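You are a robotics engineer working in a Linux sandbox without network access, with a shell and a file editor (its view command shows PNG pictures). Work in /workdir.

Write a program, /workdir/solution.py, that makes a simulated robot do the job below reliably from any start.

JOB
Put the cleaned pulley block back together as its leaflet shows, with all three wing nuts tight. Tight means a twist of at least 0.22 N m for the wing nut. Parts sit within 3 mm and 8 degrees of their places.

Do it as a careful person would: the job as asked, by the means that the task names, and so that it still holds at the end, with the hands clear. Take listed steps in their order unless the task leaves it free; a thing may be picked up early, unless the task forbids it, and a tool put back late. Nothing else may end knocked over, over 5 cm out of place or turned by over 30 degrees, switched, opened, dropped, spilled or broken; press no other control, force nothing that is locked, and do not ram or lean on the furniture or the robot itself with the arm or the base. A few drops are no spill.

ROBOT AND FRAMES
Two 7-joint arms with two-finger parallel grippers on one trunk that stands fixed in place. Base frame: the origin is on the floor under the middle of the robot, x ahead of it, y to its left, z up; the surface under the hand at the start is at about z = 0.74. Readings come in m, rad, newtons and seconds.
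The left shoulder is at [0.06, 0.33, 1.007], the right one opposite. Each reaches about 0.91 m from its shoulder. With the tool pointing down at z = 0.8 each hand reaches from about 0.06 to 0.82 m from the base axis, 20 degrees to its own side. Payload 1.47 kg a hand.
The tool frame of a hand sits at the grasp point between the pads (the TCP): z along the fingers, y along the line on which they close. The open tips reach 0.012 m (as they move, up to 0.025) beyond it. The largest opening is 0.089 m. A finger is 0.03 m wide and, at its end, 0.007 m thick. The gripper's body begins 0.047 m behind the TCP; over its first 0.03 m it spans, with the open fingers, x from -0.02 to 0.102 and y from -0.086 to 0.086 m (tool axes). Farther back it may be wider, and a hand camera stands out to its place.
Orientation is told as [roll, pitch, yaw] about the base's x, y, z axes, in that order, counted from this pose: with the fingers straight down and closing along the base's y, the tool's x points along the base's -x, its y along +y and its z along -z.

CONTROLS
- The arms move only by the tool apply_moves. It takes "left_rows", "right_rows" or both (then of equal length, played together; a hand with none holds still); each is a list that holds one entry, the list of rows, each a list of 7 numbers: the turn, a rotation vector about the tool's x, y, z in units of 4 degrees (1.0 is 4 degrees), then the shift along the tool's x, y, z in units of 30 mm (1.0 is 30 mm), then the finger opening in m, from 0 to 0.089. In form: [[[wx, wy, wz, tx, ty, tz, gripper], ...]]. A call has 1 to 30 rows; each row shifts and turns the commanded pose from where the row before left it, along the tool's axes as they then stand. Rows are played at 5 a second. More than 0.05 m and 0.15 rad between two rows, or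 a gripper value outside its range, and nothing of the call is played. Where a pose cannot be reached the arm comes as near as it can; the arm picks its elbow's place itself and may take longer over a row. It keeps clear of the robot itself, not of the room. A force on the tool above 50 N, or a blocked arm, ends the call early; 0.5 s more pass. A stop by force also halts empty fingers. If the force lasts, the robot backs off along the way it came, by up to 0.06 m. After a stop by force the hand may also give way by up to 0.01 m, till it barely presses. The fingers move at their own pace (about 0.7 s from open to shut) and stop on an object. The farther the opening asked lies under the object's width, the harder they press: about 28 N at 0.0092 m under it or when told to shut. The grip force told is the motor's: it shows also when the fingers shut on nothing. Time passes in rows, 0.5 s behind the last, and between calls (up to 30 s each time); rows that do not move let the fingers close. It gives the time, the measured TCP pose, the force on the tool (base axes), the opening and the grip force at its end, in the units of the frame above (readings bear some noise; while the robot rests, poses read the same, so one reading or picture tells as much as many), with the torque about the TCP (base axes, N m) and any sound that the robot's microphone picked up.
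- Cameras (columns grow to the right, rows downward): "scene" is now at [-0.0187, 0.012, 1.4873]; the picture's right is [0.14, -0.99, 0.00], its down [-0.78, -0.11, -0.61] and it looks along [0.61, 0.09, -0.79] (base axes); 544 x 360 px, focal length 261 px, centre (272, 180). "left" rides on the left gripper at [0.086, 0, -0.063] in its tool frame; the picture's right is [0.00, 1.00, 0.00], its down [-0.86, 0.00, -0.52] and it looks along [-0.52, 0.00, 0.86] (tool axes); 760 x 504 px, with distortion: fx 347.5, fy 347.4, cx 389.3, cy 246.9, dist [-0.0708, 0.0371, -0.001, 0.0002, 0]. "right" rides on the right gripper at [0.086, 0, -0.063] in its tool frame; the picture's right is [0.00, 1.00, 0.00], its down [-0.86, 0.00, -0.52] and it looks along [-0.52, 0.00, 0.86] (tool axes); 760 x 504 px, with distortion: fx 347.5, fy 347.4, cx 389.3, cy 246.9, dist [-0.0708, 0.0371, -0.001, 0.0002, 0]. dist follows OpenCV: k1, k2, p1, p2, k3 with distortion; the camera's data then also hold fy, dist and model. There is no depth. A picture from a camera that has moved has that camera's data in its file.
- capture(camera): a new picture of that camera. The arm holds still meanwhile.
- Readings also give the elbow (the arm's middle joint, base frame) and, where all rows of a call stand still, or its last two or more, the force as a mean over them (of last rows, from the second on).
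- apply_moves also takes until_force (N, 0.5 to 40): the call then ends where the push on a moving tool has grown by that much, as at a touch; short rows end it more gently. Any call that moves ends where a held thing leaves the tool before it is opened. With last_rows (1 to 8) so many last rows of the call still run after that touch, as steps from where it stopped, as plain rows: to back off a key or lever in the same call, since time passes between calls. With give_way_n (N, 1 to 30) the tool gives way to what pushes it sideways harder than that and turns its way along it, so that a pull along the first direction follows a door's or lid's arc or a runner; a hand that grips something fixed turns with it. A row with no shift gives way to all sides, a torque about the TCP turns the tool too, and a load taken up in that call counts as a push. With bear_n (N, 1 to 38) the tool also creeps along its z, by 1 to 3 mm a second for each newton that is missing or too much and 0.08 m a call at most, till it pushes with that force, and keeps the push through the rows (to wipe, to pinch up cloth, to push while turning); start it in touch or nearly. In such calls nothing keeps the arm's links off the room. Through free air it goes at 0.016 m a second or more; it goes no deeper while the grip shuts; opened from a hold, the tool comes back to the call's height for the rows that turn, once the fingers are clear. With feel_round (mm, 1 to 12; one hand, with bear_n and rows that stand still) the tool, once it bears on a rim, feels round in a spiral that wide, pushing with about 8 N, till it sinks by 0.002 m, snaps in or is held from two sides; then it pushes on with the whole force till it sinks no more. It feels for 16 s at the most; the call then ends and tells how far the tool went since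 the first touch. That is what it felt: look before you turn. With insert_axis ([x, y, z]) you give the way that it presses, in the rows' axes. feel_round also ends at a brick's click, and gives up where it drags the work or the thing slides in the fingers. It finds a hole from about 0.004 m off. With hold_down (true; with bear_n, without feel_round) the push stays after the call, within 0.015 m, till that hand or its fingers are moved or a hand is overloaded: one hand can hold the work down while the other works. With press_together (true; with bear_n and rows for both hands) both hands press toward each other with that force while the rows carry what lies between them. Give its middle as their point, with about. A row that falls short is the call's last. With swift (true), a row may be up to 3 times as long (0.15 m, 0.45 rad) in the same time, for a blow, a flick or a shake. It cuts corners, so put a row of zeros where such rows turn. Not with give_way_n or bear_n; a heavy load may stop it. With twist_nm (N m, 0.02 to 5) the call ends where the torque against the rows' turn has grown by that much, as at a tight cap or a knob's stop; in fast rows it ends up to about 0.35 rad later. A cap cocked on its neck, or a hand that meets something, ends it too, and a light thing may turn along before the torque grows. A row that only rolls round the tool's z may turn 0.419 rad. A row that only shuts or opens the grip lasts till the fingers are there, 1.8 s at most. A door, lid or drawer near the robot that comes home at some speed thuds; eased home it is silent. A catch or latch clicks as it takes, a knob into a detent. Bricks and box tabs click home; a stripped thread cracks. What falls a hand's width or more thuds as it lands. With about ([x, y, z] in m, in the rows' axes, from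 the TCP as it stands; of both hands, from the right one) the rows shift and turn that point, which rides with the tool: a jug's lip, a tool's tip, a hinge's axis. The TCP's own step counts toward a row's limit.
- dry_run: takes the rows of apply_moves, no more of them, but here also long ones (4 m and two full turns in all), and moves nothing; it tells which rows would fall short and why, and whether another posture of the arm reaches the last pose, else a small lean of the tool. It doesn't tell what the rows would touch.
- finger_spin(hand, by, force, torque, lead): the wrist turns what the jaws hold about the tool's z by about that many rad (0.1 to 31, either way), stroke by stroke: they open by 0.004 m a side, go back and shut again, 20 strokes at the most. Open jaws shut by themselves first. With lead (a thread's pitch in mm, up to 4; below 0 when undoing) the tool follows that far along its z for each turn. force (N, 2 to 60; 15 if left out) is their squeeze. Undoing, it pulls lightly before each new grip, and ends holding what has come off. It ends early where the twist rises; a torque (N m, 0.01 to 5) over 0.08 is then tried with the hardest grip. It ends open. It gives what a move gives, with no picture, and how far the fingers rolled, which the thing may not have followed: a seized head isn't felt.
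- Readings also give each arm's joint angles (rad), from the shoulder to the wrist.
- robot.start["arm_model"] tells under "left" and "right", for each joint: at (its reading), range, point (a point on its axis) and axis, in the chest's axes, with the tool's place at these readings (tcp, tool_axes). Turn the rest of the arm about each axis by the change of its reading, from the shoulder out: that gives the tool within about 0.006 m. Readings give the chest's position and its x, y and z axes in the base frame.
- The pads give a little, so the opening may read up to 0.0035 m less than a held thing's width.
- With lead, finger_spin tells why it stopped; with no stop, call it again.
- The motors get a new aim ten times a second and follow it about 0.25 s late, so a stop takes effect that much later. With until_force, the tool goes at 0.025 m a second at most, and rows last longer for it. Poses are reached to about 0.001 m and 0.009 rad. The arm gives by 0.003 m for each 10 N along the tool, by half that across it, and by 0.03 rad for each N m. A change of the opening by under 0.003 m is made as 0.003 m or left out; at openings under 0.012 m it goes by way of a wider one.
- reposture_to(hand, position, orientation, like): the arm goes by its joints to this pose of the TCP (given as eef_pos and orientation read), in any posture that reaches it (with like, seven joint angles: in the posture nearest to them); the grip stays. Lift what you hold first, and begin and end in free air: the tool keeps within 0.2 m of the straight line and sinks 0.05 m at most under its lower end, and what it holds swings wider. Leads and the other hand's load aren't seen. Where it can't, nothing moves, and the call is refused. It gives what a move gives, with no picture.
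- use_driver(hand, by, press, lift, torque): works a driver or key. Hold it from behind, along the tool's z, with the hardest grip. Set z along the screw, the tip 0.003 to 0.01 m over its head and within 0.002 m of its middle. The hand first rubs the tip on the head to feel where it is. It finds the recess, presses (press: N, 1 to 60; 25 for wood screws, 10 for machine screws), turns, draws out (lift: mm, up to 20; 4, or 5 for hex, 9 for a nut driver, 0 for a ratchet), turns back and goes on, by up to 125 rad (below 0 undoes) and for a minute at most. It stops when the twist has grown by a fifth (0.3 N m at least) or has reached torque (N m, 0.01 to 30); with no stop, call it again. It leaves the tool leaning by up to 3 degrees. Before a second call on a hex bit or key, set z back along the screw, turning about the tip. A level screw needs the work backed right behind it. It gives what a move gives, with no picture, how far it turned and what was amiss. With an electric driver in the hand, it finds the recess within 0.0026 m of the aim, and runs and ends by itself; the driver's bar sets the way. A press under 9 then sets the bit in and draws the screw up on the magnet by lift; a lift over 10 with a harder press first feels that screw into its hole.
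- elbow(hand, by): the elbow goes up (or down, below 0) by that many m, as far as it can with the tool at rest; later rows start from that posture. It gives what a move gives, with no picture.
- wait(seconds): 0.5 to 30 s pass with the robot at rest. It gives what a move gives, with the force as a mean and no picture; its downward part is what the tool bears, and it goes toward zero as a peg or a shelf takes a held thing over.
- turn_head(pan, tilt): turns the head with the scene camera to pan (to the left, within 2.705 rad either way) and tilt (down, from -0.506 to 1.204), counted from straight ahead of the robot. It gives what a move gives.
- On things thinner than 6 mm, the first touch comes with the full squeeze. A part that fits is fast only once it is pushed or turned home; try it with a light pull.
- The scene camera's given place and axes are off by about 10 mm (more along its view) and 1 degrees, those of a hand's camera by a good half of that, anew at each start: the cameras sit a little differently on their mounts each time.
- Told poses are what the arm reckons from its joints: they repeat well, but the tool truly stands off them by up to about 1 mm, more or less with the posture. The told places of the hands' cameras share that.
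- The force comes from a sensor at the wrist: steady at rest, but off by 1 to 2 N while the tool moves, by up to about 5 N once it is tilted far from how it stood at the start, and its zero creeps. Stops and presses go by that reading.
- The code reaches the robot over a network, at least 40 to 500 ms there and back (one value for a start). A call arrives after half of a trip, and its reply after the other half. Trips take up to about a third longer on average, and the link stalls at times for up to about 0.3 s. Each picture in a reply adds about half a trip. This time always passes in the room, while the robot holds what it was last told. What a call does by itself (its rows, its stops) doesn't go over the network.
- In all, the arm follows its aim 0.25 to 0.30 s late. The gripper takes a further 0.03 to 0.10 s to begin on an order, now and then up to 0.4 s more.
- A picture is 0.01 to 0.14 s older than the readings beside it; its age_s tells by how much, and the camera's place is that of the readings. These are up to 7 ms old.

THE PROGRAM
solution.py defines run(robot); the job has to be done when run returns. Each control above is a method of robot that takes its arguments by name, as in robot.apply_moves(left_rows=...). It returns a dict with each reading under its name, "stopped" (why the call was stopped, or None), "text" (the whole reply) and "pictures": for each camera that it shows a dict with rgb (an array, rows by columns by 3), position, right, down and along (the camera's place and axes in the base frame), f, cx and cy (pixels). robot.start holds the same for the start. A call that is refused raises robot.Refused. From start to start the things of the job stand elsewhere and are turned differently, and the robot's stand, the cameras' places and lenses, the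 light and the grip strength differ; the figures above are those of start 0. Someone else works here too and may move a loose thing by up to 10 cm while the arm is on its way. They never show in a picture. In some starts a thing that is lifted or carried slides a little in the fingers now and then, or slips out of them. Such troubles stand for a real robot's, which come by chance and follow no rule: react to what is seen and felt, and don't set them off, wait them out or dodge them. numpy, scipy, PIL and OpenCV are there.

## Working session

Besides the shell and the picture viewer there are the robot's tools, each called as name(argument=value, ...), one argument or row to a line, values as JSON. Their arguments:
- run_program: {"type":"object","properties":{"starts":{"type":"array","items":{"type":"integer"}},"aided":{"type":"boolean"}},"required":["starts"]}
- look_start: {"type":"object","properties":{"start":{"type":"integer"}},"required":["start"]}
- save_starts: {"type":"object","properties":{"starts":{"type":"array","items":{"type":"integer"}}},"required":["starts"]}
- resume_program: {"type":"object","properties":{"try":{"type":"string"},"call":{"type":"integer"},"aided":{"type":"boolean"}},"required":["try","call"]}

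Start 0 reads:
time_s: 0.0
left_eef_pos: [0.3665, 0.1385, 1.0755]
left_orientation: [0.0, 0.0, 0.002]
left_force: [0.0, 0.0, 0.0]
left_moment: [0.0, 0.0, 0.0]
left_grip_width: 0.0888
left_grip_force: 0.1
left_joint angles: [1.068, -0.44, -0.401, 2.115, -0.169, 1.435, -2.416]
left_elbow: [0.0391, 0.411, 1.293]
right_eef_pos: [0.4285, -0.1748, 1.0703]
right_orientation: [-0.002, 0.0, 0.0]
right_force: [0.0, 0.0, 0.0]
right_moment: [0.0, 0.0, 0.0]
right_grip_width: 0.0888
right_grip_force: 0.0
right_joint angles: [1.461, -0.454, -0.85, 2.009, -0.339, 1.452, -2.435]
right_elbow: [0.089, -0.431, 1.2859]
chest position: [0.0, 0.0001, 1.007]
chest axes: [[1.0, 0.0004, 0.0], [-0.0004, 1.0, 0.0], [0.0, 0.0, 1.0]]
head pan, tilt: [0.143, 0.911]
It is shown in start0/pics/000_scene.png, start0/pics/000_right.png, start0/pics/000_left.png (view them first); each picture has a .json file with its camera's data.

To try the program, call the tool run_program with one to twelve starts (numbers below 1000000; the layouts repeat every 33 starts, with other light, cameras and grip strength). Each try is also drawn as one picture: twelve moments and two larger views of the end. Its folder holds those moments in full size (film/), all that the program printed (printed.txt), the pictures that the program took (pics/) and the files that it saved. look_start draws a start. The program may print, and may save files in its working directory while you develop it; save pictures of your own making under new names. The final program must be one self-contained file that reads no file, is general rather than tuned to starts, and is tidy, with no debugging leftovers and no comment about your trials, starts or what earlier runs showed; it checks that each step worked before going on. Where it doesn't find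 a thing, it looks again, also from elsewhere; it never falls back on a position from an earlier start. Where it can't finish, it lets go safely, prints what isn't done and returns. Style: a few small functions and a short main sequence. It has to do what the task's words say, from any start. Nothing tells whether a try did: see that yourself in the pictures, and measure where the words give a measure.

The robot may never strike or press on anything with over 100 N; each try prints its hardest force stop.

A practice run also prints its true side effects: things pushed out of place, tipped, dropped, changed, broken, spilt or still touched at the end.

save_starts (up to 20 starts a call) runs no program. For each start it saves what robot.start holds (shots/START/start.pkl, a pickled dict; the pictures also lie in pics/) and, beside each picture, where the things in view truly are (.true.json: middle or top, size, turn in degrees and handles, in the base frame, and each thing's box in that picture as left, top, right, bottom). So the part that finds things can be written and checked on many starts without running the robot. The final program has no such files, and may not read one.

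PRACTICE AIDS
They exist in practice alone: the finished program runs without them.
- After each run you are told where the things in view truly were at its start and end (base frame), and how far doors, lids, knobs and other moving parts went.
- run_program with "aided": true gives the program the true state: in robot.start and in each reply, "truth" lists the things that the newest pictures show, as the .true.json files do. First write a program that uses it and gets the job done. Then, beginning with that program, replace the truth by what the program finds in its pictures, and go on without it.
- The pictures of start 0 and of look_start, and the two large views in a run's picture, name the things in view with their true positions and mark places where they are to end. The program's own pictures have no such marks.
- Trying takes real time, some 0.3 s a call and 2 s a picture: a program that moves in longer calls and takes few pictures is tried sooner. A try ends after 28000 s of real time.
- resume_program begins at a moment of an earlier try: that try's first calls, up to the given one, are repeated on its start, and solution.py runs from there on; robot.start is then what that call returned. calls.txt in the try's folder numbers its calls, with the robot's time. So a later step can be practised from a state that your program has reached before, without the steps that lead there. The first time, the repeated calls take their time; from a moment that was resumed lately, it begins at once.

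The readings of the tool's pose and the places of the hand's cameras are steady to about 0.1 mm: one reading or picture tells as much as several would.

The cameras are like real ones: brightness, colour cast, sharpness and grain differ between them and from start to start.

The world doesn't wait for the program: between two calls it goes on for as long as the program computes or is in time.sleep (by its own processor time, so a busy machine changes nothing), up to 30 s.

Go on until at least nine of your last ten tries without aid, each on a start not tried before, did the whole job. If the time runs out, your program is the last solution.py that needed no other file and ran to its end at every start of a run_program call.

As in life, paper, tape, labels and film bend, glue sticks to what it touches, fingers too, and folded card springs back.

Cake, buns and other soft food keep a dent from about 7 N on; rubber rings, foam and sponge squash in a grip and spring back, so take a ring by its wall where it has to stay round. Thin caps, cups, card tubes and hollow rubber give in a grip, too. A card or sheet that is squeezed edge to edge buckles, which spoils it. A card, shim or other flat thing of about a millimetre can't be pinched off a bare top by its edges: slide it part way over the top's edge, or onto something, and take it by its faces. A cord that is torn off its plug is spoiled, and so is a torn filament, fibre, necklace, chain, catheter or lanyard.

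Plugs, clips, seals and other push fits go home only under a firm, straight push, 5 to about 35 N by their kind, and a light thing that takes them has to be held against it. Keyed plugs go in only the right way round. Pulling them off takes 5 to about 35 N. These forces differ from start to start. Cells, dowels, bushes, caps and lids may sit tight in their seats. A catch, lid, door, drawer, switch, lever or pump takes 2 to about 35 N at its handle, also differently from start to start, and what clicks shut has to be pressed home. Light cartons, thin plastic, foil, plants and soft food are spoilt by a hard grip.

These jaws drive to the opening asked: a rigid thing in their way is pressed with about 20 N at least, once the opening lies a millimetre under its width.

```bash
cd /workdir; ls -laR . | head -50; cat start0/pics/*.json; nproc; free -g; python3 -V
```

```text
.:
total 16
drwxr-xr-x  4 agent agent 4096 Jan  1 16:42 .
drwxr-xr-x 22 root  root  4096 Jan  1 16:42 ..
drwxr-xr-x  2 agent agent 4096 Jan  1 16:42 pics
drwxr-xr-x  3 agent agent 4096 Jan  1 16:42 start0

./pics:
total 8
drwxr-xr-x 2 agent agent 4096 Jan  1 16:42 .
drwxr-xr-x 4 agent agent 4096 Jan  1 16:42 ..

./start0:
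total 12
drwxr-xr-x 3 agent agent 4096 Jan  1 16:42 .
drwxr-xr-x 4 agent agent 4096 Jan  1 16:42 ..
drwxr-xr-x 2 agent agent 4096 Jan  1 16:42 pics

./start0/pics:
total 1392
drwxr-xr-x 2 agent agent   4096 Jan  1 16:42 .
drwxr-xr-x 3 agent agent   4096 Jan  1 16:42 ..
-rw-r--r-- 1 agent agent    271 Jan  1  1970 000_left.json
-rw-r--r-- 1 agent agent 509576 Jan  1  1970 000_left.png
-rw-r--r-- 1 agent agent    270 Jan  1  1970 000_right.json
-rw-r--r-- 1 agent agent 577075 Jan  1  1970 000_right.png
-rw-r--r-- 1 agent agent    197 Jan  1  1970 000_scene.json
-rw-r--r-- 1 agent agent 314984 Jan  1  1970 000_scene.png
{"position": [0.281, 0.1389, 1.1387], "right": [-0.002, 1.0, -0.0006], "down": [0.8559, 0.002, 0.5171], "along": [0.5171, 0.0005, -0.8559], "f": 347.5, "cx": 389.3, "cy": 246.9, "fy": 347.4, "dist": [-0.0708, 0.0371, -0.001, 0.0002, 0], "model": "radial", "age_s": 0.048}{"position": [0.3427, -0.1743, 1.1333], "right": [-0.001, 1.0, -0.0009], "down": [0.856, 0.0014, 0.517], "along": [0.517, -0.0004, -0.856], "f": 347.5, "cx": 389.3, "cy": 246.9, "fy": 347.4, "dist": [-0.0708, 0.0371, -0.001, 0.0002, 0], "model": "radial", "age_s": 0.03}{"position": [-0.0187, 0.012, 1.4873], "right": [0.1434, -0.9897, 0.0], "down": [-0.7816, -0.1132, -0.6134], "along": [0.6071, 0.088, -0.7898], "f": 261.2, "cx": 272.0, "cy": 180.0, "age_s": 0.018}2
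               total        used        free      shared  buff/cache   available
Mem:               3           0           3           0           0           3
Swap:              0           0           0
Python 3.13.15
```

View /workdir/start0/pics/000_scene.png

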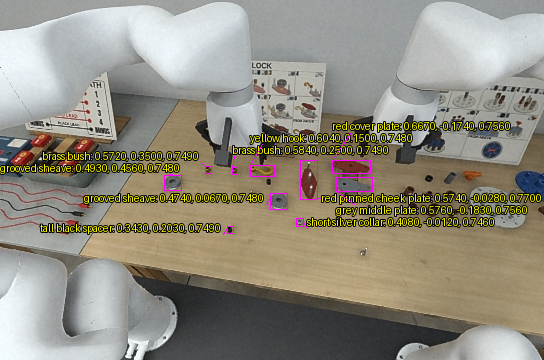

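View /workdir/start0/pics/000_right.png

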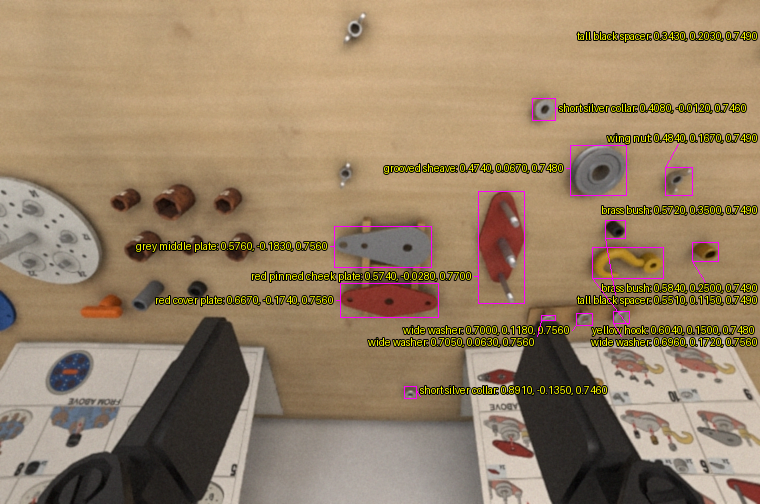

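View /workdir/start0/pics/000_left.png

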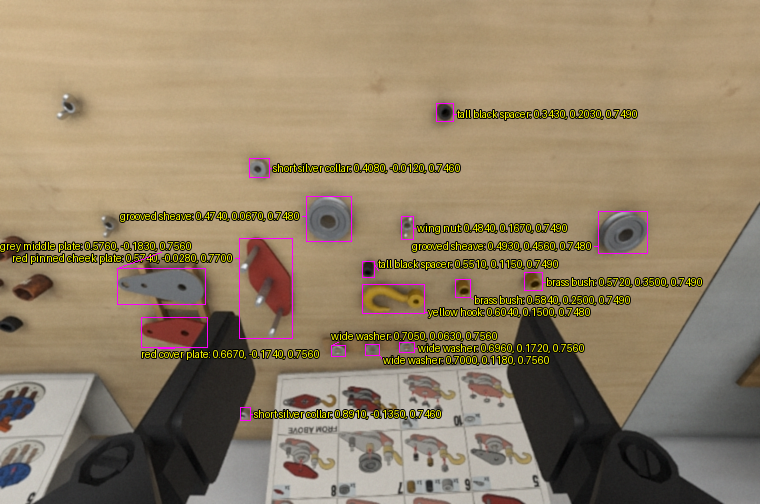

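save_starts(
  starts=[0,1,2,3,4,5,6,7,8,9,10,11,12,13,14,15,16,17,18,19],
)

```text
shots/0: start.pkl, pics/000_scene.true.json, pics/000_right.true.json, pics/000_left.true.json
shots/1: start.pkl, pics/000_scene.true.json, pics/000_right.true.json, pics/000_left.true.json
shots/2: start.pkl, pics/000_scene.true.json, pics/000_right.true.json, pics/000_left.true.json
shots/3: start.pkl, pics/000_scene.true.json, pics/000_right.true.json, pics/000_left.true.json
shots/4: start.pkl, pics/000_scene.true.json, pics/000_right.true.json, pics/000_left.true.json
shots/5: start.pkl, pics/000_scene.true.json, pics/000_right.true.json, pics/000_left.true.json
shots/6: start.pkl, pics/000_scene.true.json, pics/000_right.true.json, pics/000_left.true.json
shots/7: start.pkl, pics/000_scene.true.json, pics/000_right.true.json, pics/000_left.true.json
shots/8: start.pkl, pics/000_scene.true.json, pics/000_right.true.json, pics/000_left.true.json
shots/9: start.pkl, pics/000_scene.true.json, pics/000_right.true.json, pics/000_left.true.json
shots/10: start.pkl, pics/000_scene.true.json, pics/000_right.true.json, pics/000_left.true.json
shots/11: start.pkl, pics/000_scene.true.json, pics/000_right.true.json, pics/000_left.true.json
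shots/12: start.pkl, pics/000_scene.true.json, pics/000_right.true.json, pics/000_left.true.json
shots/13: start.pkl, pics/000_scene.true.json, pics/000_right.true.json, pics/000_left.true.json
shots/14: start.pkl, pics/000_scene.true.json, pics/000_right.true.json, pics/000_left.true.json
shots/15: start.pkl, pics/000_scene.true.json, pics/000_right.true.json, pics/000_left.true.json
shots/16: start.pkl, pics/000_scene.true.json, pics/000_right.true.json, pics/000_left.true.json
shots/17: start.pkl, pics/000_scene.true.json, pics/000_right.true.json, pics/000_left.true.json
shots/18: start.pkl, pics/000_scene.true.json, pics/000_right.true.json, pics/000_left.true.json
shots/19: start.pkl, pics/000_scene.true.json, pics/000_right.true.json, pics/000_left.true.json
```

save_starts(
  starts=[20,21,22,23,24,25,26,27,28,29,30,31,32],
)

```text
shots/20: start.pkl, pics/000_scene.true.json, pics/000_right.true.json, pics/000_left.true.json
shots/21: start.pkl, pics/000_scene.true.json, pics/000_right.true.json, pics/000_left.true.json
shots/22: start.pkl, pics/000_scene.true.json, pics/000_right.true.json, pics/000_left.true.json
shots/23: start.pkl, pics/000_scene.true.json, pics/000_right.true.json, pics/000_left.true.json
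shots/24: start.pkl, pics/000_scene.true.json, pics/000_right.true.json, pics/000_left.true.json
shots/25: start.pkl, pics/000_scene.true.json, pics/000_right.true.json, pics/000_left.true.json
shots/26: start.pkl, pics/000_scene.true.json, pics/000_right.true.json, pics/000_left.true.json
shots/27: start.pkl, pics/000_scene.true.json, pics/000_right.true.json, pics/000_left.true.json
shots/28: start.pkl, pics/000_scene.true.json, pics/000_right.true.json, pics/000_left.true.json
shots/29: start.pkl, pics/000_scene.true.json, pics/000_right.true.json, pics/000_left.true.json
shots/30: start.pkl, pics/000_scene.true.json, pics/000_right.true.json, pics/000_left.true.json
shots/31: start.pkl, pics/000_scene.true.json, pics/000_right.true.json, pics/000_left.true.json
shots/32: start.pkl, pics/000_scene.true.json, pics/000_right.true.json, pics/000_left.true.json
```

```bash
cd /workdir; ls -R shots/0; cat shots/0/pics/000_left.true.json; echo; python3 -c "
import pickle
d=pickle.load(open('shots/0/start.pkl','rb'))
for k,v in d.items():
    if k=='pictures':
        for c,p in v.items(): print(c,{a:(b if a!='rgb' else b.shape) for a,b in p.items()})
    else: print(k,repr(v))
"; pip list 2>/dev/null
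```

```text
shots/0:
pics
start.pkl

shots/0/pics:
000_left.json
000_left.png
000_left.true.json
000_right.json
000_right.png
000_right.true.json
000_scene.json
000_scene.png
000_scene.true.json
{"time_s": 0.0, "things": [{"name": "red pinned cheek plate", "centre": [0.574, -0.028, 0.77], "size": [0.138, 0.06, 0.06], "yaw": -172.0, "tilt": 0, "foot_top_z": [0.74, 0.8], "box": [239, 238, 292, 338]}, {"name": "grooved sheave", "centre": [0.493, 0.456, 0.748], "size": [0.056, 0.056, 0.017], "yaw": -153.0, "tilt": 0, "foot_top_z": [0.74, 0.757], "box": [598, 211, 647, 253]}, {"name": "brass bush", "centre": [0.572, 0.35, 0.749], "size": [0.019, 0.019, 0.018], "yaw": -41.0, "tilt": 0, "foot_top_z": [0.74, 0.758], "box": [524, 272, 542, 290]}, {"name": "tall black spacer", "centre": [0.343, 0.203, 0.749], "size": [0.016, 0.016, 0.018], "yaw": -127.0, "tilt": 0, "foot_top_z": [0.74, 0.758], "box": [436, 103, 453, 121]}, {"name": "short silver collar", "centre": [0.891, -0.135, 0.746], "size": [0.02, 0.02, 0.012], "yaw": 176.0, "tilt": 0, "foot_top_z": [0.74, 0.752], "box": [240, 407, 250, 420]}, {"name": "grooved sheave", "centre": [0.474, 0.067, 0.748], "size": [0.056, 0.056, 0.017], "yaw": 86.0, "tilt": 0, "foot_top_z": [0.74, 0.757], "box": [306, 196, 351, 241]}, {"name": "brass bush", "centre": [0.584, 0.25, 0.749], "size": [0.019, 0.019, 0.018], "yaw": -171.0, "tilt": 0, "foot_top_z": [0.74, 0.758], "box": [455, 279, 470, 297]}, {"name": "tall black spacer", "centre": [0.551, 0.115, 0.749], "size": [0.016, 0.016, 0.018], "yaw": -68.0, "tilt": 0, "foot_top_z": [0.74, 0.758], "box": [362, 261, 374, 277]}, {"name": "short silver collar", "centre": [0.408, -0.012, 0.746], "size": [0.02, 0.02, 0.012], "yaw": -39.0, "tilt": 0, "foot_top_z": [0.74, 0.752], "box": [249, 158, 269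, 177]}, {"name": "yellow hook", "centre": [0.604, 0.15, 0.748], "size": [0.091, 0.05, 0.016], "yaw": 93.0, "tilt": 0, "foot_top_z": [0.739, 0.756], "box": [362, 284, 424, 313]}, {"name": "grey middle plate", "centre": [0.576, -0.183, 0.756], "size": [0.123, 0.06, 0.004], "yaw": -93.0, "tilt": 0, "foot_top_z": [0.754, 0.758], "box": [117, 268, 205, 304]}, {"name": "red cover plate", "centre": [0.667, -0.174, 0.756], "size": [0.138, 0.06, 0.005], "yaw": -93.0, "tilt": 0, "foot_top_z": [0.754, 0.759], "box": [141, 317, 207, 347]}, {"name": "wide washer", "centre": [0.696, 0.172, 0.756], "size": [0.022, 0.022, 0.002], "yaw": -85.0, "tilt": 0, "foot_top_z": [0.755, 0.757], "box": [399, 342, 414, 352]}, {"name": "wide washer", "centre": [0.7, 0.118, 0.756], "size": [0.022, 0.022, 0.002], "yaw": -85.0, "tilt": 0, "foot_top_z": [0.755, 0.757], "box": [365, 344, 379, 355]}, {"name": "wide washer", "centre": [0.705, 0.063, 0.756], "size": [0.022, 0.022, 0.002], "yaw": -85.0, "tilt": 0, "foot_top_z": [0.755, 0.757], "box": [331, 345, 345, 356]}, {"name": "wing nut", "centre": [0.484, 0.167, 0.749], "size": [0.034, 0.015, 0.018], "yaw": 167.0, "tilt": 0, "foot_top_z": [0.74, 0.758], "box": [401, 216, 413, 239]}]}
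stopped None
text 'time_s: 0.0\nleft_eef_pos: [0.3665, 0.1385, 1.0755]\nleft_orientation: [0.0, 0.0, 0.002]\nleft_force: [0.0, 0.0, 0.0]\nleft_moment: [0.0, 0.0, 0.0]\nleft_grip_width: 0.0888\nleft_grip_force: 0.1\nleft_joint angles: [1.068, -0.44, -0.401, 2.115, -0.169, 1.435, -2.416]\nleft_elbow: [0.0391, 0.411, 1.293]\nright_eef_pos: [0.4285, -0.1748, 1.0703]\nright_orientation: [-0.002, 0.0, 0.0]\nright_force: [0.0, 0.0, 0.0]\nright_moment: [0.0, 0.0, 0.0]\nright_grip_width: 0.0888\nright_grip_force: 0.0\nright_joint angles: [1.461, -0.454, -0.85, 2.009, -0.339, 1.452, -2.435]\nright_elbow: [0.089, -0.431, 1.2859]\nchest position: [0.0, 0.0001, 1.007]\nchest axes: [[1.0, 0.0004, 0.0], [-0.0004, 1.0, 0.0], [0.0, 0.0, 1.0]]\nhead pan, tilt: [0.143, 0.911]'
time_s 0.0
left_eef_pos [0.3665, 0.1385, 1.0755]
left_orientation [0.0, 0.0, 0.002]
left_force [0.0, 0.0, 0.0]
left_moment [0.0, 0.0, 0.0]
left_grip_width 0.0888
left_grip_force 0.1
left_joint angles [1.068, -0.44, -0.401, 2.115, -0.169, 1.435, -2.416]
left_elbow [0.0391, 0.411, 1.293]
right_eef_pos [0.4285, -0.1748, 1.0703]
right_orientation [-0.002, 0.0, 0.0]
right_force [0.0, 0.0, 0.0]
right_moment [0.0, 0.0, 0.0]
right_grip_width 0.0888
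right_grip_force 0.0
right_joint angles [1.461, -0.454, -0.85, 2.009, -0.339, 1.452, -2.435]
right_elbow [0.089, -0.431, 1.2859]
chest position [0.0, 0.0001, 1.007]
chest axes [[1.0, 0.0004, 0.0], [-0.0004, 1.0, 0.0], [0.0, 0.0, 1.0]]
head pan, tilt [0.143, 0.911]
scene {'position': array([-0.0187,  0.012 ,  1.4873]), 'right': array([ 0.1434, -0.9897,  0.    ]), 'down': array([-0.7816, -0.1132, -0.6134]), 'along': array([ 0.6071,  0.088 , -0.7898]), 'f': 261.2, 'cx': 272.0, 'cy': 180.0, 'age_s': 0.018, 'rgb': (360, 544, 3)}
right {'position': array([ 0.3427, -0.1743,  1.1333]), 'right': array([-1.e-03,  1.e+00, -9.e-04]), 'down': array([0.856 , 0.0014, 0.517 ]), 'along': array([ 5.17e-01, -4.00e-04, -8.56e-01]), 'f': 347.5, 'cx': 389.3, 'cy': 246.9, 'fy': 347.4, 'dist': array([-0.0708,  0.0371, -0.001 ,  0.0002,  0.    ]), 'model': 'radial', 'age_s': 0.03, 'rgb': (504, 760, 3)}
left {'position': array([0.281 , 0.1389, 1.1387]), 'right': array([-2.e-03,  1.e+00, -6.e-04]), 'down': array([0.8559, 0.002 , 0.5171]), 'along': array([ 5.171e-01,  5.000e-04, -8.559e-01]), 'f': 347.5, 'cx': 389.3, 'cy': 246.9, 'fy': 347.4, 'dist': array([-0.0708,  0.0371, -0.001 ,  0.0002,  0.    ]), 'model': 'radial', 'age_s': 0.048, 'rgb': (504, 760, 3)}
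arm_model {'left': {'at': [1.06849, -0.43947, -0.40177, 2.11586, -0.1686, 1.43484, -2.41641], 'range': [[-3.05433, 3.05433], [-2.02458, 2.05949], [-3.05433, 3.05433], [-0.05236, 3.15905], [-3.05433, 3.05433], [-1.65806, 3.10669], [-3.05433, 3.05433]], 'point': [[0.06, 0.33, 0.0], [0.06, 0.33, 0.0], [0.0, 0.4392, 0.2652], [0.039, 0.4108, 0.2857], [0.3096, 0.1889, 0.3154], [0.3096, 0.1889, 0.3154], [0.3666, 0.1384, 0.2185]], 'axis': [[0.0, 0.0, -1.0], [0.8765, 0.4815, 0.0], [0.2048, -0.3728, -0.905], [0.6363, 0.7533, -0.1664], [-0.7422, 0.6565, 0.1344], [0.6625, 0.749, -0.0002], [-0.0007, 0.0009, 1.0]], 'slides': [False, False, False, False, False, False, False], 'tcp': [0.3667, 0.1383, 0.0687], 'tool_axes': [[-1.0, -0.001, -0.0007], [-0.001, 1.0, -0.0009], [0.0007, -0.0009, -1.0]]}, 'right': {'at': [1.46067, -0.45344, -0.8498, 2.00905, -0.33877, 1.45142, -2.43543], 'range': [[-3.05433, 3.05433], [-2.02458, 2.05949], [-3.05433, 3.05433], [-0.05236, 3.15905], [-3.05433, 3.05433], [-1.65806, 3.10669], [-3.05433, 3.05433]], 'point': [[0.06, -0.33, 0.0], [0.06, -0.33, 0.0], [0.0459, -0.4576, 0.2634], [0.0885, -0.4309, 0.2786], [0.3706, -0.2242, 0.3102], [0.3706, -0.2242, 0.3102], [0.4285, -0.175, 0.2131]], 'axis': [[0.0, 0.0, 1.0], [-0.9939, 0.1098, 0.0], [-0.0481, -0.4354, 0.899], [-0.5819, 0.7437, 0.329], [0.7555, 0.6441, -0.1197], [-0.6489, 0.7609, -0.0009], [0.0002, -0.001, -1.0]], 'slides': [False, False, False, False, False, False, False], 'tcp': [0.4285, -0.1751, 0.0633], 'tool_axes': [[-1.0, 0.0, -0.0002], [0.0, 1.0, -0.001], [0.0002, -0.001, -1.0]]}}
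```

```bash
cd /workdir; mkdir -p v; python3 -c "
import cv2,numpy as np
ims=[cv2.imread(f'shots/{i}/pics/000_scene.png') for i in range(12)]
cv2.imwrite('v/sc0.png',np.vstack([np.hstack(ims[i*3:i*3+3]) for i in range(4)]))
im=cv2.imread('shots/0/pics/000_left.png')
cv2.imwrite('v/l0.png',cv2.resize(im,None,fx=2,fy=2,interpolation=cv2.INTER_CUBIC))
"; python3 -c "
import numpy,scipy,cv2,PIL;print(numpy.__version__,scipy.__version__,cv2.__version__,PIL.__version__)"; python3 -c "import torch" ; python3 -c "import sklearn"; python3 -c "import matplotlib"; which gcc g++ cc
```

```text
2.3.5 1.16.1 4.12.0 12.3.0Traceback (most recent call last):
  File "<string>", line 1, in <module>
    import torch
ModuleNotFoundError: No module named 'torch'
Traceback (most recent call last):
  File "<string>", line 1, in <module>
    import sklearn
ModuleNotFoundError: No module named 'sklearn'
Traceback (most recent call last):
  File "<string>", line 1, in <module>
    import matplotlib
ModuleNotFoundError: No module named 'matplotlib'
which: no gcc in (/usr/local/sbin:/usr/local/bin:/usr/sbin:/usr/bin:/sbin:/bin)
which: no g++ in (/usr/local/sbin:/usr/local/bin:/usr/sbin:/usr/bin:/sbin:/bin)
which: no cc in (/usr/local/sbin:/usr/local/bin:/usr/sbin:/usr/bin:/sbin:/bin)
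```

View /workdir/v/sc0.png

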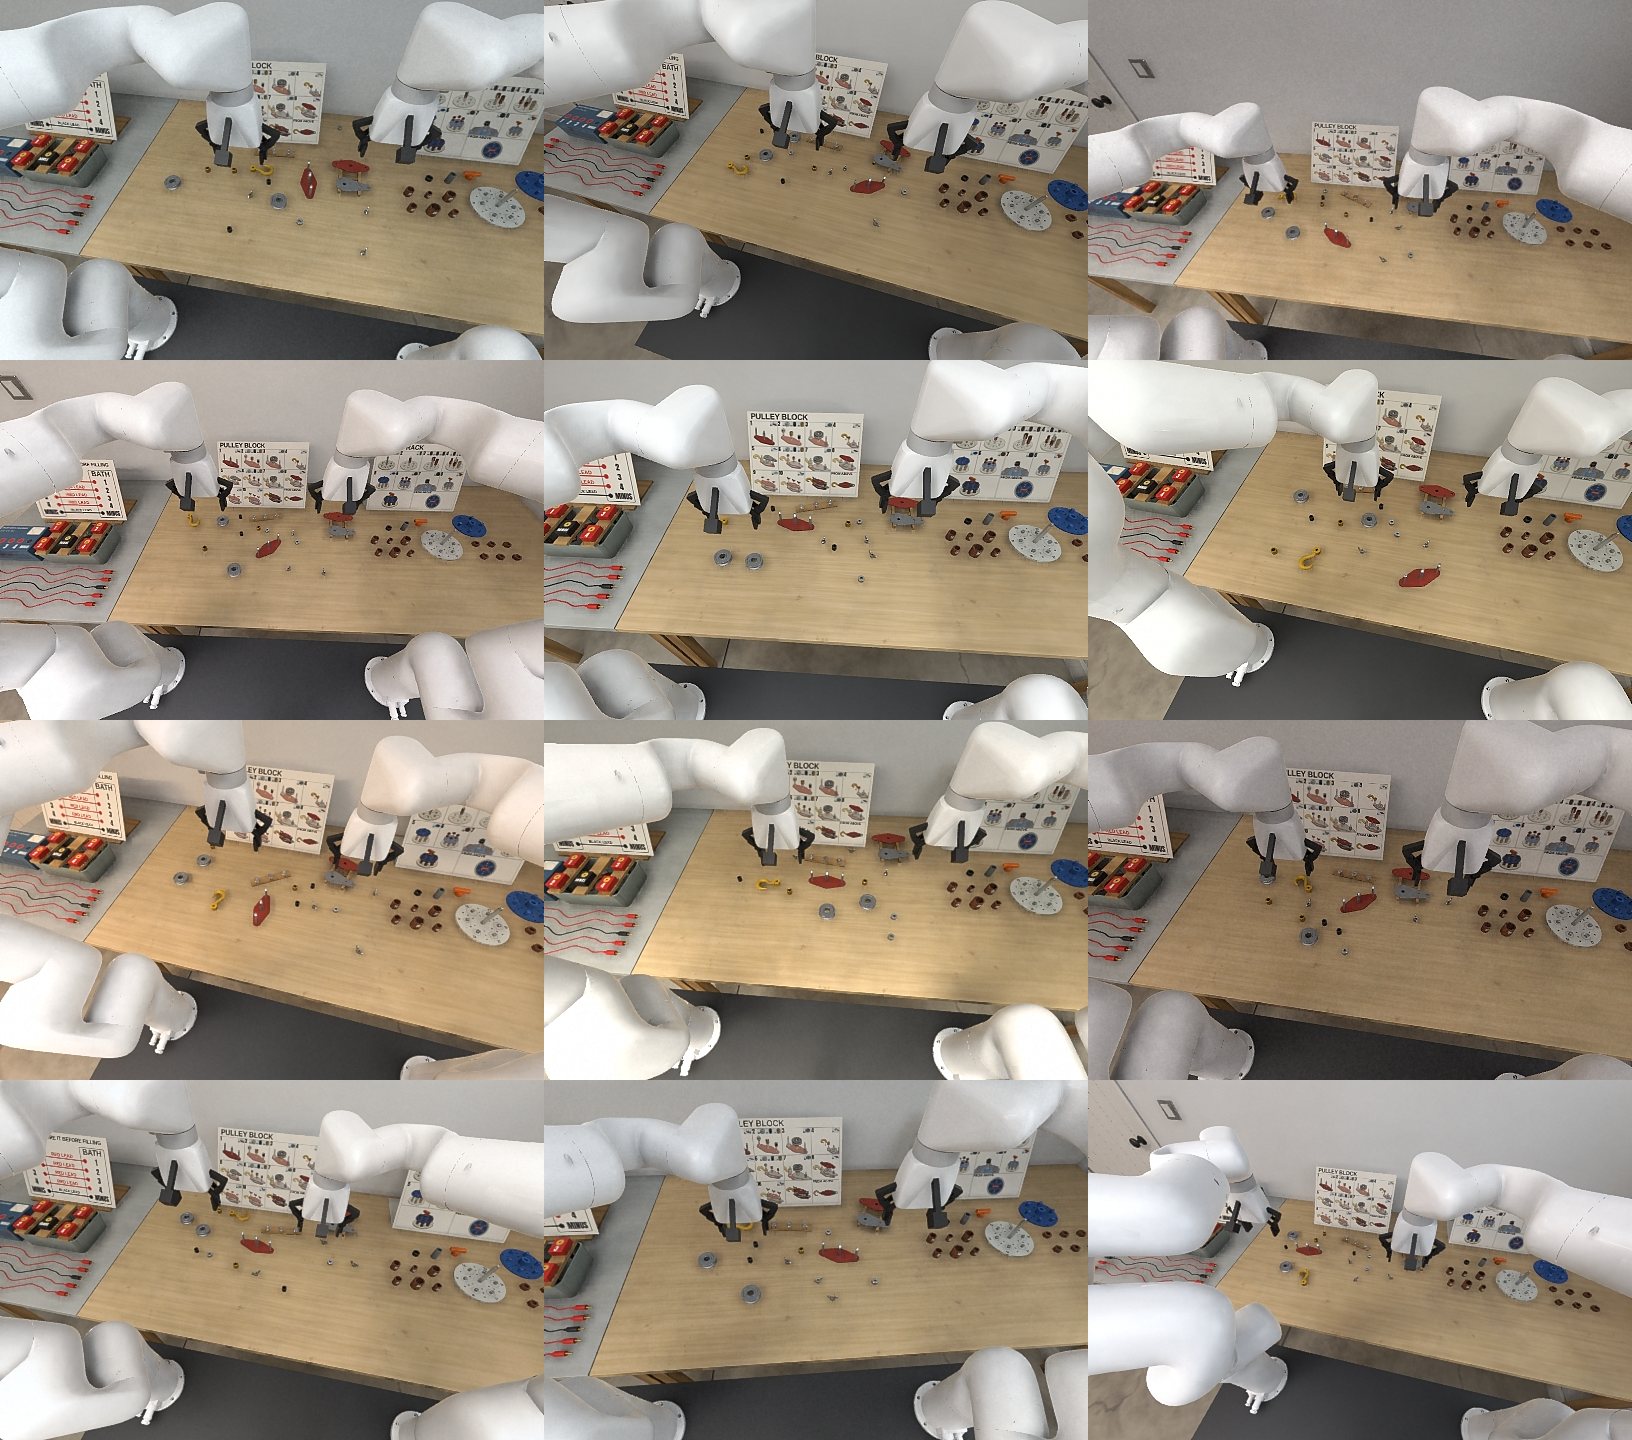

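View /workdir/v/l0.png

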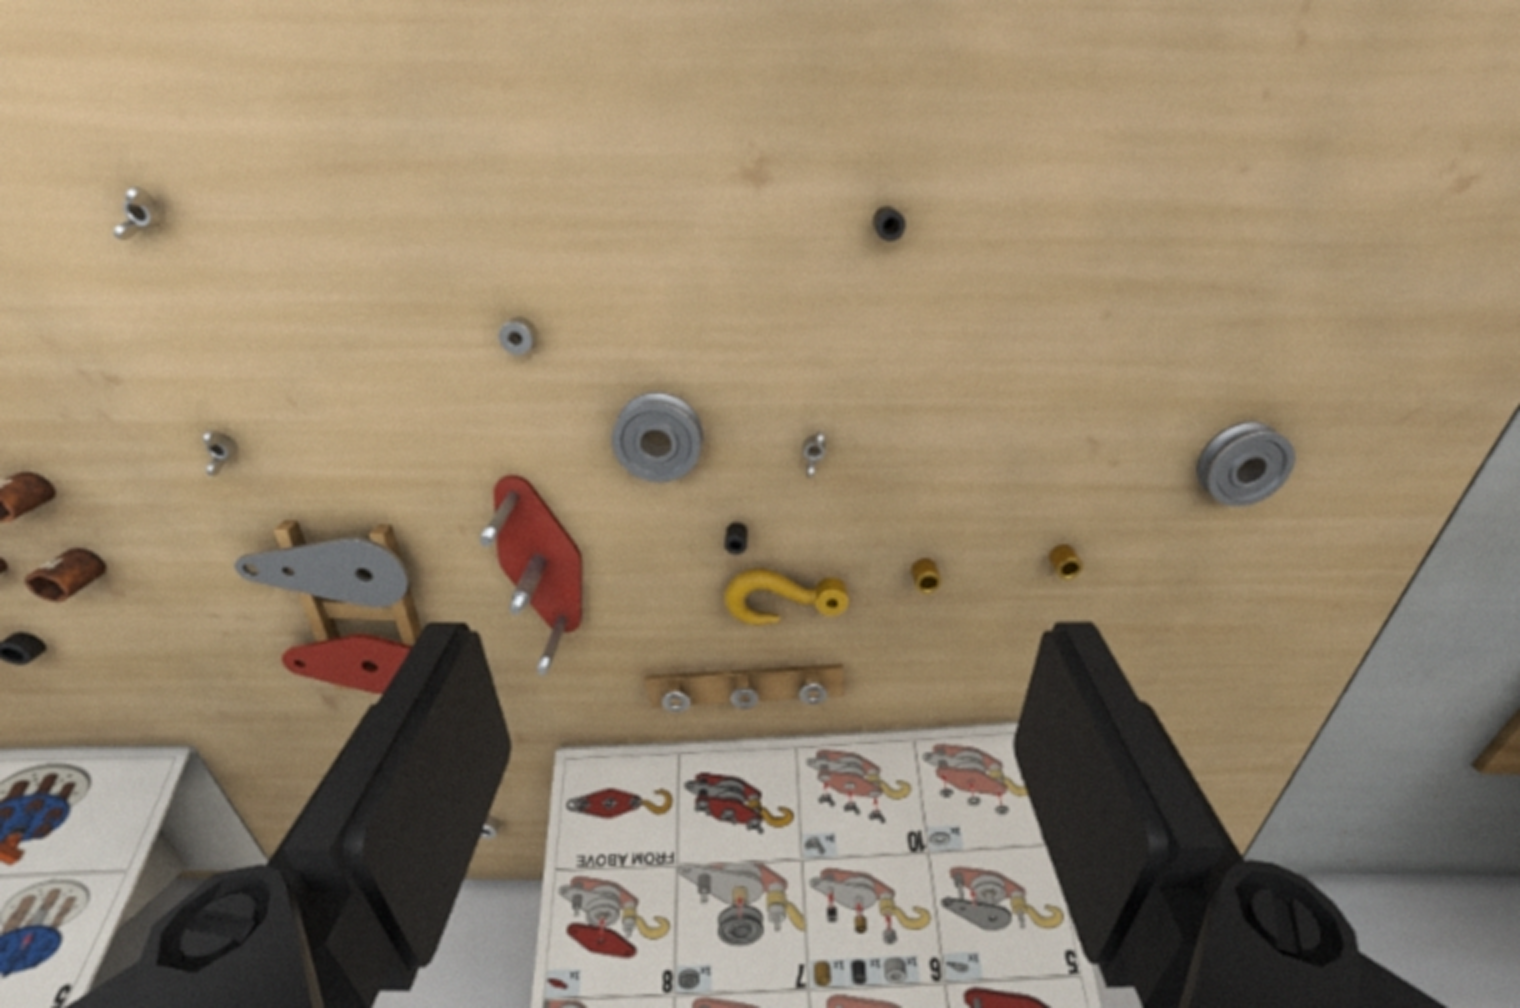

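```bash
cd /workdir; cat > tab.py <<'E'
import json,pickle,numpy as np,collections
allp=collections.defaultdict(list)
for s in range(33):
    th={}
    for c in ('scene','left','right'):
        for t in json.load(open(f'shots/{s}/pics/000_{c}.true.json'))['things']:
            th[(t['name'],tuple(t['centre']))]=t
    d=pickle.load(open(f'shots/{s}/start.pkl','rb'))
    cnt=collections.Counter(k[0] for k in th)
    print(s,len(th),d['left_eef_pos'],d['right_eef_pos'],d['chest position'],[ (t['centre'],t['yaw']) for t in th.values() if 'cheek' in t['name']], 'wn',cnt['wing nut'])
    for t in th.values(): allp[t['name']].append(t['centre']+t['size']+[t['tilt']]+t['foot_top_z'])
for k,v in allp.items():
    v=np.array(v);print(k,len(v),v.min(0),v.max(0))
E
python3 tab.py
```

```text
0 16 [0.3665, 0.1385, 1.0755] [0.4285, -0.1748, 1.0703] [0.0, 0.0001, 1.007] [([0.574, -0.028, 0.77], -172.0)] wn 1
1 16 [0.3572, 0.1609, 1.0904] [0.3753, -0.1119, 1.0896] [0.0, -0.0003, 1.007] [([0.517, -0.044, 0.77], 115.0)] wn 1
2 16 [0.4262, 0.3217, 1.022] [0.3819, -0.0846, 1.0865] [0.0, -0.0, 1.007] [([0.488, 0.161, 0.77], -120.0)] wn 1
3 16 [0.417, 0.2002, 1.0893] [0.4329, -0.1636, 1.0729] [-0.0001, 0.0001, 1.007] [([0.528, 0.038, 0.77], 134.0)] wn 1
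4 16 [0.4079, 0.2187, 1.0249] [0.4342, -0.1612, 1.067] [0.0, 0.0, 1.0069] [([0.659, 0.122, 0.77], 82.0)] wn 1
5 16 [0.4481, 0.1161, 0.9831] [0.4701, -0.2158, 0.9889] [0.0002, 0.0001, 1.0068] [([0.356, -0.096, 0.77], 120.0)] wn 1
6 16 [0.4084, 0.2186, 1.0914] [0.4572, -0.0722, 1.0276] [0.0, -0.0, 1.0072] [([0.454, 0.187, 0.77], -3.0)] wn 1
7 16 [0.4425, 0.1341, 1.0088] [0.4741, -0.2551, 1.0124] [-0.0001, -0.0, 1.007] [([0.584, 0.023, 0.77], -93.0)] wn 1
8 16 [0.4424, 0.2443, 1.0081] [0.3788, -0.0991, 1.0829] [0.0001, -0.0001, 1.0069] [([0.562, 0.09, 0.77], -52.0)] wn 1
9 16 [0.4068, 0.2791, 1.0913] [0.463, -0.0221, 1.0045] [0.0002, -0.0002, 1.0069] [([0.581, 0.186, 0.77], 79.0)] wn 1
10 16 [0.4472, 0.1188, 0.9815] [0.3903, -0.249, 1.0627] [-0.0, -0.0001, 1.0071] [([0.533, -0.142, 0.77], -106.0)] wn 1
11 16 [0.4094, 0.424, 1.0619] [0.3894, -0.04, 1.052] [0.0001, 0.0001, 1.007] [([0.621, 0.411, 0.77], -85.0)] wn 2
12 16 [0.5279, 0.2815, 1.0205] [0.3822, -0.0848, 1.0848] [0.0, -0.0, 1.007] [([0.567, 0.182, 0.77], -2.0)] wn 1
13 16 [0.4309, 0.1695, 1.0086] [0.4321, -0.1656, 1.0074] [-0.0001, -0.0001, 1.007] [([0.439, 0.006, 0.77], 1.0)] wn 1
14 16 [0.4243, 0.1844, 1.0378] [0.3768, -0.1063, 1.084] [0.0002, -0.0001, 1.007] [([0.459, 0.093, 0.77], -110.0)] wn 1
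15 16 [0.4056, 0.2238, 1.0343] [0.385, -0.0711, 1.0775] [0.0001, -0.0001, 1.007] [([0.535, -0.052, 0.77], 89.0)] wn 1
16 16 [0.4345, 0.1592, 1.0462] [0.5874, -0.2245, 0.9873] [-0.0, 0.0002, 1.007] [([0.534, 0.011, 0.77], -95.0)] wn 1
17 16 [0.3765, 0.1076, 1.0638] [0.4053, -0.2231, 1.0655] [0.0001, 0.0001, 1.007] [([0.509, -0.025, 0.77], 77.0)] wn 1
18 16 [0.4425, 0.1351, 1.0171] [0.4124, -0.2097, 1.0886] [0.0001, -0.0001, 1.007] [([0.421, -0.105, 0.77], 99.0)] wn 1
19 16 [0.4125, 0.2094, 1.0803] [0.4405, -0.1421, 1.0139] [-0.0002, 0.0001, 1.0071] [([0.353, 0.053, 0.77], 113.0)] wn 1
20 16 [0.4153, 0.2022, 1.0184] [0.44, -0.143, 1.0459] [0.0002, -0.0001, 1.007] [([0.361, 0.092, 0.77], 178.0)] wn 1
21 16 [0.4257, 0.3221, 1.0355] [0.3876, -0.0563, 1.0885] [-0.0001, 0.0001, 1.007] [([0.633, 0.175, 0.77], -109.0)] wn 1
22 16 [0.4743, 0.2461, 0.9857] [0.4404, -0.1427, 1.061] [-0.0001, -0.0, 1.0069] [([0.6, 0.207, 0.77], -93.0)] wn 1
23 16 [0.5643, 0.2162, 0.986] [0.4401, -0.1451, 1.0477] [0.0, 0.0, 1.0069] [([0.481, 0.124, 0.77], 172.0)] wn 2
24 16 [0.4757, 0.2427, 0.9987] [0.4419, -0.1372, 1.0528] [0.0001, 0.0, 1.0069] [([0.61, 0.079, 0.77], -93.0)] wn 1
25 16 [0.3946, 0.2416, 1.0743] [0.4427, -0.134, 0.9935] [-0.0002, 0.0, 1.0069] [([0.532, 0.109, 0.77], 2.0)] wn 1
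26 16 [0.4185, 0.1971, 1.0375] [0.4398, -0.1442, 1.0533] [-0.0, -0.0001, 1.007] [([0.517, 0.136, 0.77], 49.0)] wn 1
27 16 [0.4257, 0.1812, 1.0648] [0.4089, -0.2169, 1.0527] [0.0001, -0.0, 1.0071] [([0.529, -0.002, 0.77], 44.0)] wn 1
28 16 [0.3637, 0.2866, 1.0915] [0.4624, 0.0167, 1.0086] [-0.0002, 0.0001, 1.0069] [([0.607, 0.255, 0.77], -100.0)] wn 1
29 16 [0.4157, 0.2034, 1.0322] [0.3848, -0.0737, 1.0719] [-0.0, 0.0, 1.007] [([0.356, 0.26, 0.77], 95.0)] wn 1
30 16 [0.4369, 0.1529, 1.0378] [0.539, -0.3058, 0.9952] [-0.0001, 0.0, 1.0071] [([0.444, 0.026, 0.77], -2.0)] wn 1
31 16 [0.4257, 0.2428, 1.012] [0.4483, -0.1142, 1.0292] [0.0001, -0.0001, 1.0069] [([0.572, 0.122, 0.77], -95.0)] wn 1
32 16 [0.4524, 0.098, 1.0255] [0.4405, -0.3169, 0.9909] [0.0001, -0.0001, 1.0069] [([0.422, -0.127, 0.77], -91.0)] wn 1
red pinned cheek plate 33 [ 0.353 -0.142  0.77   0.138  0.06   0.06   0.     0.74   0.8  ] [0.659 0.411 0.77  0.138 0.06  0.06  0.    0.74  0.8  ]
grooved sheave 66 [ 0.366 -0.122  0.748  0.056  0.056  0.017  0.     0.74   0.757] [0.742 0.537 0.748 0.056 0.056 0.017 0.    0.74  0.757]
brass bush 66 [ 0.353 -0.115  0.749  0.019  0.019  0.018  0.     0.74   0.758] [0.795 0.515 0.749 0.019 0.019 0.018 0.    0.74  0.758]
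tall black spacer 65 [ 0.343 -0.076  0.749  0.016  0.016  0.018  0.     0.74   0.758] [0.765 0.577 0.749 0.016 0.016 0.018 0.    0.74  0.758]
short silver collar 66 [ 0.372 -0.291  0.746  0.02   0.02   0.012  0.     0.74   0.752] [0.891 0.348 0.746 0.02  0.02  0.012 0.    0.74  0.752]
yellow hook 33 [ 0.351 -0.102  0.748  0.091  0.05   0.016  0.     0.739  0.756] [0.763 0.573 0.748 0.091 0.05  0.016 0.    0.739 0.756]
grey middle plate 33 [ 0.539 -0.285  0.756  0.123  0.06   0.004  0.     0.754  0.758] [ 0.746 -0.048  0.756  0.123  0.06   0.004  0.     0.754  0.758]
red cover plate 33 [ 0.63  -0.311  0.756  0.138  0.06   0.005  0.     0.754  0.759] [ 0.834 -0.052  0.756  0.138  0.06   0.005  0.     0.754  0.759]
wide washer 98 [ 0.566 -0.149  0.756  0.022  0.022  0.002  0.     0.755  0.757] [0.772 0.291 0.756 0.022 0.022 0.002 0.    0.755 0.757]
wing nut 35 [ 0.355 -0.367  0.749  0.034  0.015  0.018  0.     0.74   0.758] [0.795 0.256 0.749 0.034 0.015 0.018 0.    0.74  0.758]
```

look_start(
  start=4,
)

```text
time_s: 0.0
left_eef_pos: [0.4079, 0.2187, 1.0249]
left_orientation: [0.0, -0.002, -0.001]
left_force: [0.0, 0.0, 0.0]
left_moment: [0.0, 0.0, 0.0]
left_grip_width: 0.0888
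left_grip_force: 0.1
left_joint angles: [0.654, -0.403, -0.291, 2.251, -0.117, 1.278, -2.723]
left_elbow: [0.0149, 0.3839, 1.296]
right_eef_pos: [0.4342, -0.1612, 1.067]
right_orientation: [0.0, -0.002, 0.0]
right_force: [0.0, 0.0, 0.0]
right_moment: [0.0, 0.0, 0.0]
right_grip_width: 0.0888
right_grip_force: 0.1
right_joint angles: [1.487, -0.405, -0.874, 1.99, -0.312, 1.426, -2.44]
right_elbow: [0.0931, -0.418, 1.2902]
chest position: [0.0, 0.0, 1.0069]
chest axes: [[1.0, 0.0004, 0.0], [-0.0004, 1.0, 0.0], [0.0, 0.0, 1.0]]
head pan, tilt: [0.037, 0.885]
pictures: runs/003_start4/pics/000_scene.png, runs/003_start4/pics/000_right.png, runs/003_start4/pics/000_left.png
```

```bash
cd /workdir; cat > solution.py <<'E'
import numpy as np, os, pickle
from scipy.spatial.transform import Rotation as Rot
R0=np.diag([-1.,1,-1])
def pose(r,h): return np.array(r[h+'_eef_pos']), Rot.from_euler('xyz',r[h+'_orientation']).as_matrix()@R0
def ori(roll,pitch,yaw): return Rot.from_euler('xyz',[roll,pitch,yaw],degrees=True).as_matrix()@R0
def rows_to(p,R,p1,R1,g,step=0.04,turn=0.12):
    rv=Rot.from_matrix(R.T@R1).as_rotvec()
    n=int(max(1,np.ceil(np.linalg.norm(p1-p)/step),np.ceil(np.linalg.norm(rv)/turn)))
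    rows=[];dR=Rot.from_rotvec(rv/n).as_matrix()
    for i in range(n):
        rows.append([*(rv/n/np.radians(4)),*(R.T@(p1-p)/n/0.03),g]);R=R@dR
    return [[float(x) for x in r] for r in rows]
def run(robot):
    print(os.getcwd(),os.listdir('.'),[a for a in dir(robot) if not a.startswith('_')])
    r=robot.start
    def go(h,p1,R1,g=0.089):
        nonlocal r
        p,R=pose(r,h)
        r=robot.apply_moves(**{h+'_rows':[rows_to(p,R,np.array(p1),R1,g)]})
        print('want',p1,Rot.from_matrix(R1@R0).as_euler('xyz'));print(r['text']);print(list(r.keys()),list(r['pictures'].keys()))
    go('left',[0.62,0.14,0.98],ori(0,-30,0))
    c=robot.capture(camera='left');print(c['text'],list(c.keys()))
    go('left',[0.70,0.22,0.98],ori(0,-35,0))
    robot.capture(camera='left')
    go('left',[0.70,0.07,0.98],ori(0,-35,0))
    robot.capture(camera='left')
    go('left',[0.70,0.07,0.88],ori(0,-35,0))
    robot.capture(camera='left')
    go('left',[0.70,0.22,0.88],ori(0,-35,0))
    robot.capture(camera='left')
E
python3 - <<'E'
import json,numpy as np,pickle
d=pickle.load(open('/workdir/shots/0/start.pkl','rb'))
p=d['pictures']['left']
for u,v in [(278,373),(508,362)]:
    r=p['along']+p['right']*(u-p['cx'])/p['f']+p['down']*(v-p['cy'])/p['f']
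    print(p['position']+r*(0.74-p['position'][2])/r[2])
E
```

```text
[ 0.77534534 -0.05151599  0.74      ]
[0.74669891 0.33844237 0.74      ]
```

```bash
cd /workdir; sed -i 's/\[0.70,0.22,0.98\]/[0.72,0.24,0.96]/; s/\[0.70,0.07,0.98\]/[0.72,0.05,0.96]/; s/\[0.70,0.07,0.88\]/[0.70,0.05,0.84]/; s/\[0.70,0.22,0.88\]/[0.70,0.24,0.84]/' solution.py
```

```text
(no output)
```

run_program(
  starts=[0],
  aided=true,
)

```text
start 0: the program ran to its end; ended at 13 s after 10 calls; force stops 0; side effects: none; picture: runs/004_start0/film.png
truly, at the start (base frame, m): red pinned cheek plate middle [0.574, -0.028, 0.77], turned -172.0 degrees; grooved sheave middle [0.493, 0.456, 0.748], turned -153.0 degrees; brass bush middle [0.572, 0.35, 0.749], turned -41.0 degrees; tall black spacer middle [0.343, 0.203, 0.749], turned -127.0 degrees; short silver collar middle [0.891, -0.135, 0.746], turned 176.0 degrees; grooved sheave middle [0.474, 0.067, 0.748], turned 86.0 degrees; brass bush middle [0.584, 0.25, 0.749], turned -171.0 degrees; tall black spacer middle [0.551, 0.115, 0.749], turned -68.0 degrees; short silver collar middle [0.408, -0.012, 0.746], turned -39.0 degrees; yellow hook middle [0.604, 0.15, 0.748], turned 93.0 degrees; grey middle plate middle [0.576, -0.183, 0.756], turned -93.0 degrees; red cover plate middle [0.667, -0.174, 0.756], turned -93.0 degrees; wide washer middle [0.696, 0.172, 0.756], turned -85.0 degrees; wide washer middle [0.7, 0.118, 0.756], turned -85.0 degrees; wide washer middle [0.705, 0.063, 0.756], turned -85.0 degrees; wing nut middle [0.484, 0.167, 0.749], turned 167.0 degrees
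truly, at the end (base frame, m): red pinned cheek plate middle [0.574, -0.028, 0.77], turned -172.0 degrees; grooved sheave middle [0.493, 0.456, 0.748], turned -153.0 degrees; brass bush middle [0.572, 0.35, 0.749], turned -41.0 degrees; tall black spacer middle [0.343, 0.203, 0.749], turned -127.0 degrees; short silver collar middle [0.891, -0.135, 0.746], turned 176.0 degrees; grooved sheave middle [0.474, 0.067, 0.748], turned 86.0 degrees; brass bush middle [0.584, 0.25, 0.749], turned -171.0 degrees; tall black spacer middle [0.551, 0.115, 0.749], turned -68.0 degrees; short silver collar middle [0.408, -0.012, 0.746], turned -39.0 degrees; yellow hook middle [0.604, 0.15, 0.748], turned 93.0 degrees; grey middle plate middle [0.576, -0.183, 0.756], turned -93.0 degrees; red cover plate middle [0.667, -0.174, 0.756], turned -93.0 degrees; wide washer middle [0.696, 0.172, 0.756], turned -85.0 degrees; wide washer middle [0.7, 0.118, 0.756], turned -85.0 degrees; wide washer middle [0.705, 0.063, 0.756], turned -85.0 degrees; wing nut middle [0.484, 0.167, 0.749], turned 167.0 degrees
_orientation: [0.0, -0.618, -0.002]
left_force: [0.3, -0.2, -0.3]
left_moment: [0.02, -0.01, 0.03]
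left_grip_width: 0.0888
left_grip_force: 0.0
left_joint angles: [0.801, 0.689, -0.419, 1.758, -0.206, 0.201, -2.41]
left_elbow: [0.2312, 0.1851, 1.2031]
right_eef_pos: [0.4284, -0.1749, 1.0704]
right_orientation: [-0.002, 0.0, 0.0]
right_force: [0.2, -0.1, 0.1]
right_moment: [0.02, 0.04, -0.01]
right_grip_width: 0.0888
right_grip_force: 0.0
right_joint angles: [1.461, -0.454, -0.85, 2.009, -0.339, 1.452, -2.436]
right_elbow: [0.088, -0.4309, 1.2859]
left joints allow a turn about the tool's z of: [1.222, -6.283]
chest position: [0.0, 0.0001, 1.007]
chest axes: [[1.0, 0.0, 0.0], [0.0, 1.0, 0.0], [0.0, 0.0, 1.0]]
head pan, tilt: [0.143, 0.911]
['stopped', 'text', 'time_s', 'left_eef_pos', 'left_orientation', 'left_force', 'left_moment', 'left_grip_width', 'left_grip_force', 'left_joint angles', 'left_elbow', 'right_eef_pos', 'right_orientation', 'right_force', 'right_moment', 'right_grip_width', 'right_grip_force', 'right_joint angles', 'right_elbow', "left joints allow a turn about the tool's z of", 'chest position', 'chest axes', 'head pan, tilt', 'truth', 'pictures'] []
want [0.7, 0.24, 0.84] [ 0.         -0.61086524  0.        ]
time_s: 12.1
left_eef_pos: [0.6992, 0.2405, 0.84]
left_orientation: [0.002, -0.609, 0.0]
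left_force: [0.4, 0.3, -0.5]
left_moment: [-0.04, -0.01, -0.02]
left_grip_width: 0.0888
left_grip_force: 0.1
left_joint angles: [0.309, 0.504, -0.197, 2.039, -0.239, 0.003, -2.738]
left_elbow: [0.2411, 0.283, 1.239]
right_eef_pos: [0.4284, -0.1746, 1.0703]
right_orientation: [-0.002, 0.0, 0.0]
right_force: [0.1, 0.0, 0.1]
right_moment: [0.02, 0.02, -0.01]
right_grip_width: 0.0888
right_grip_force: 0.0
right_joint angles: [1.461, -0.452, -0.85, 2.009, -0.339, 1.45, -2.436]
right_elbow: [0.0892, -0.4308, 1.286]
left joints allow a turn about the tool's z of: [1.047, -6.283]
chest position: [0.0, 0.0002, 1.007]
chest axes: [[1.0, 0.0001, 0.0], [-0.0001, 1.0, -0.0001], [0.0, 0.0001, 1.0]]
head pan, tilt: [0.143, 0.911]
['stopped', 'text', 'time_s', 'left_eef_pos', 'left_orientation', 'left_force', 'left_moment', 'left_grip_width', 'left_grip_force', 'left_joint angles', 'left_elbow', 'right_eef_pos', 'right_orientation', 'right_force', 'right_moment', 'right_grip_width', 'right_grip_force', 'right_joint angles', 'right_elbow', "left joints allow a turn about the tool's z of", 'chest position', 'chest axes', 'head pan, tilt', 'truth', 'pictures'] []
```

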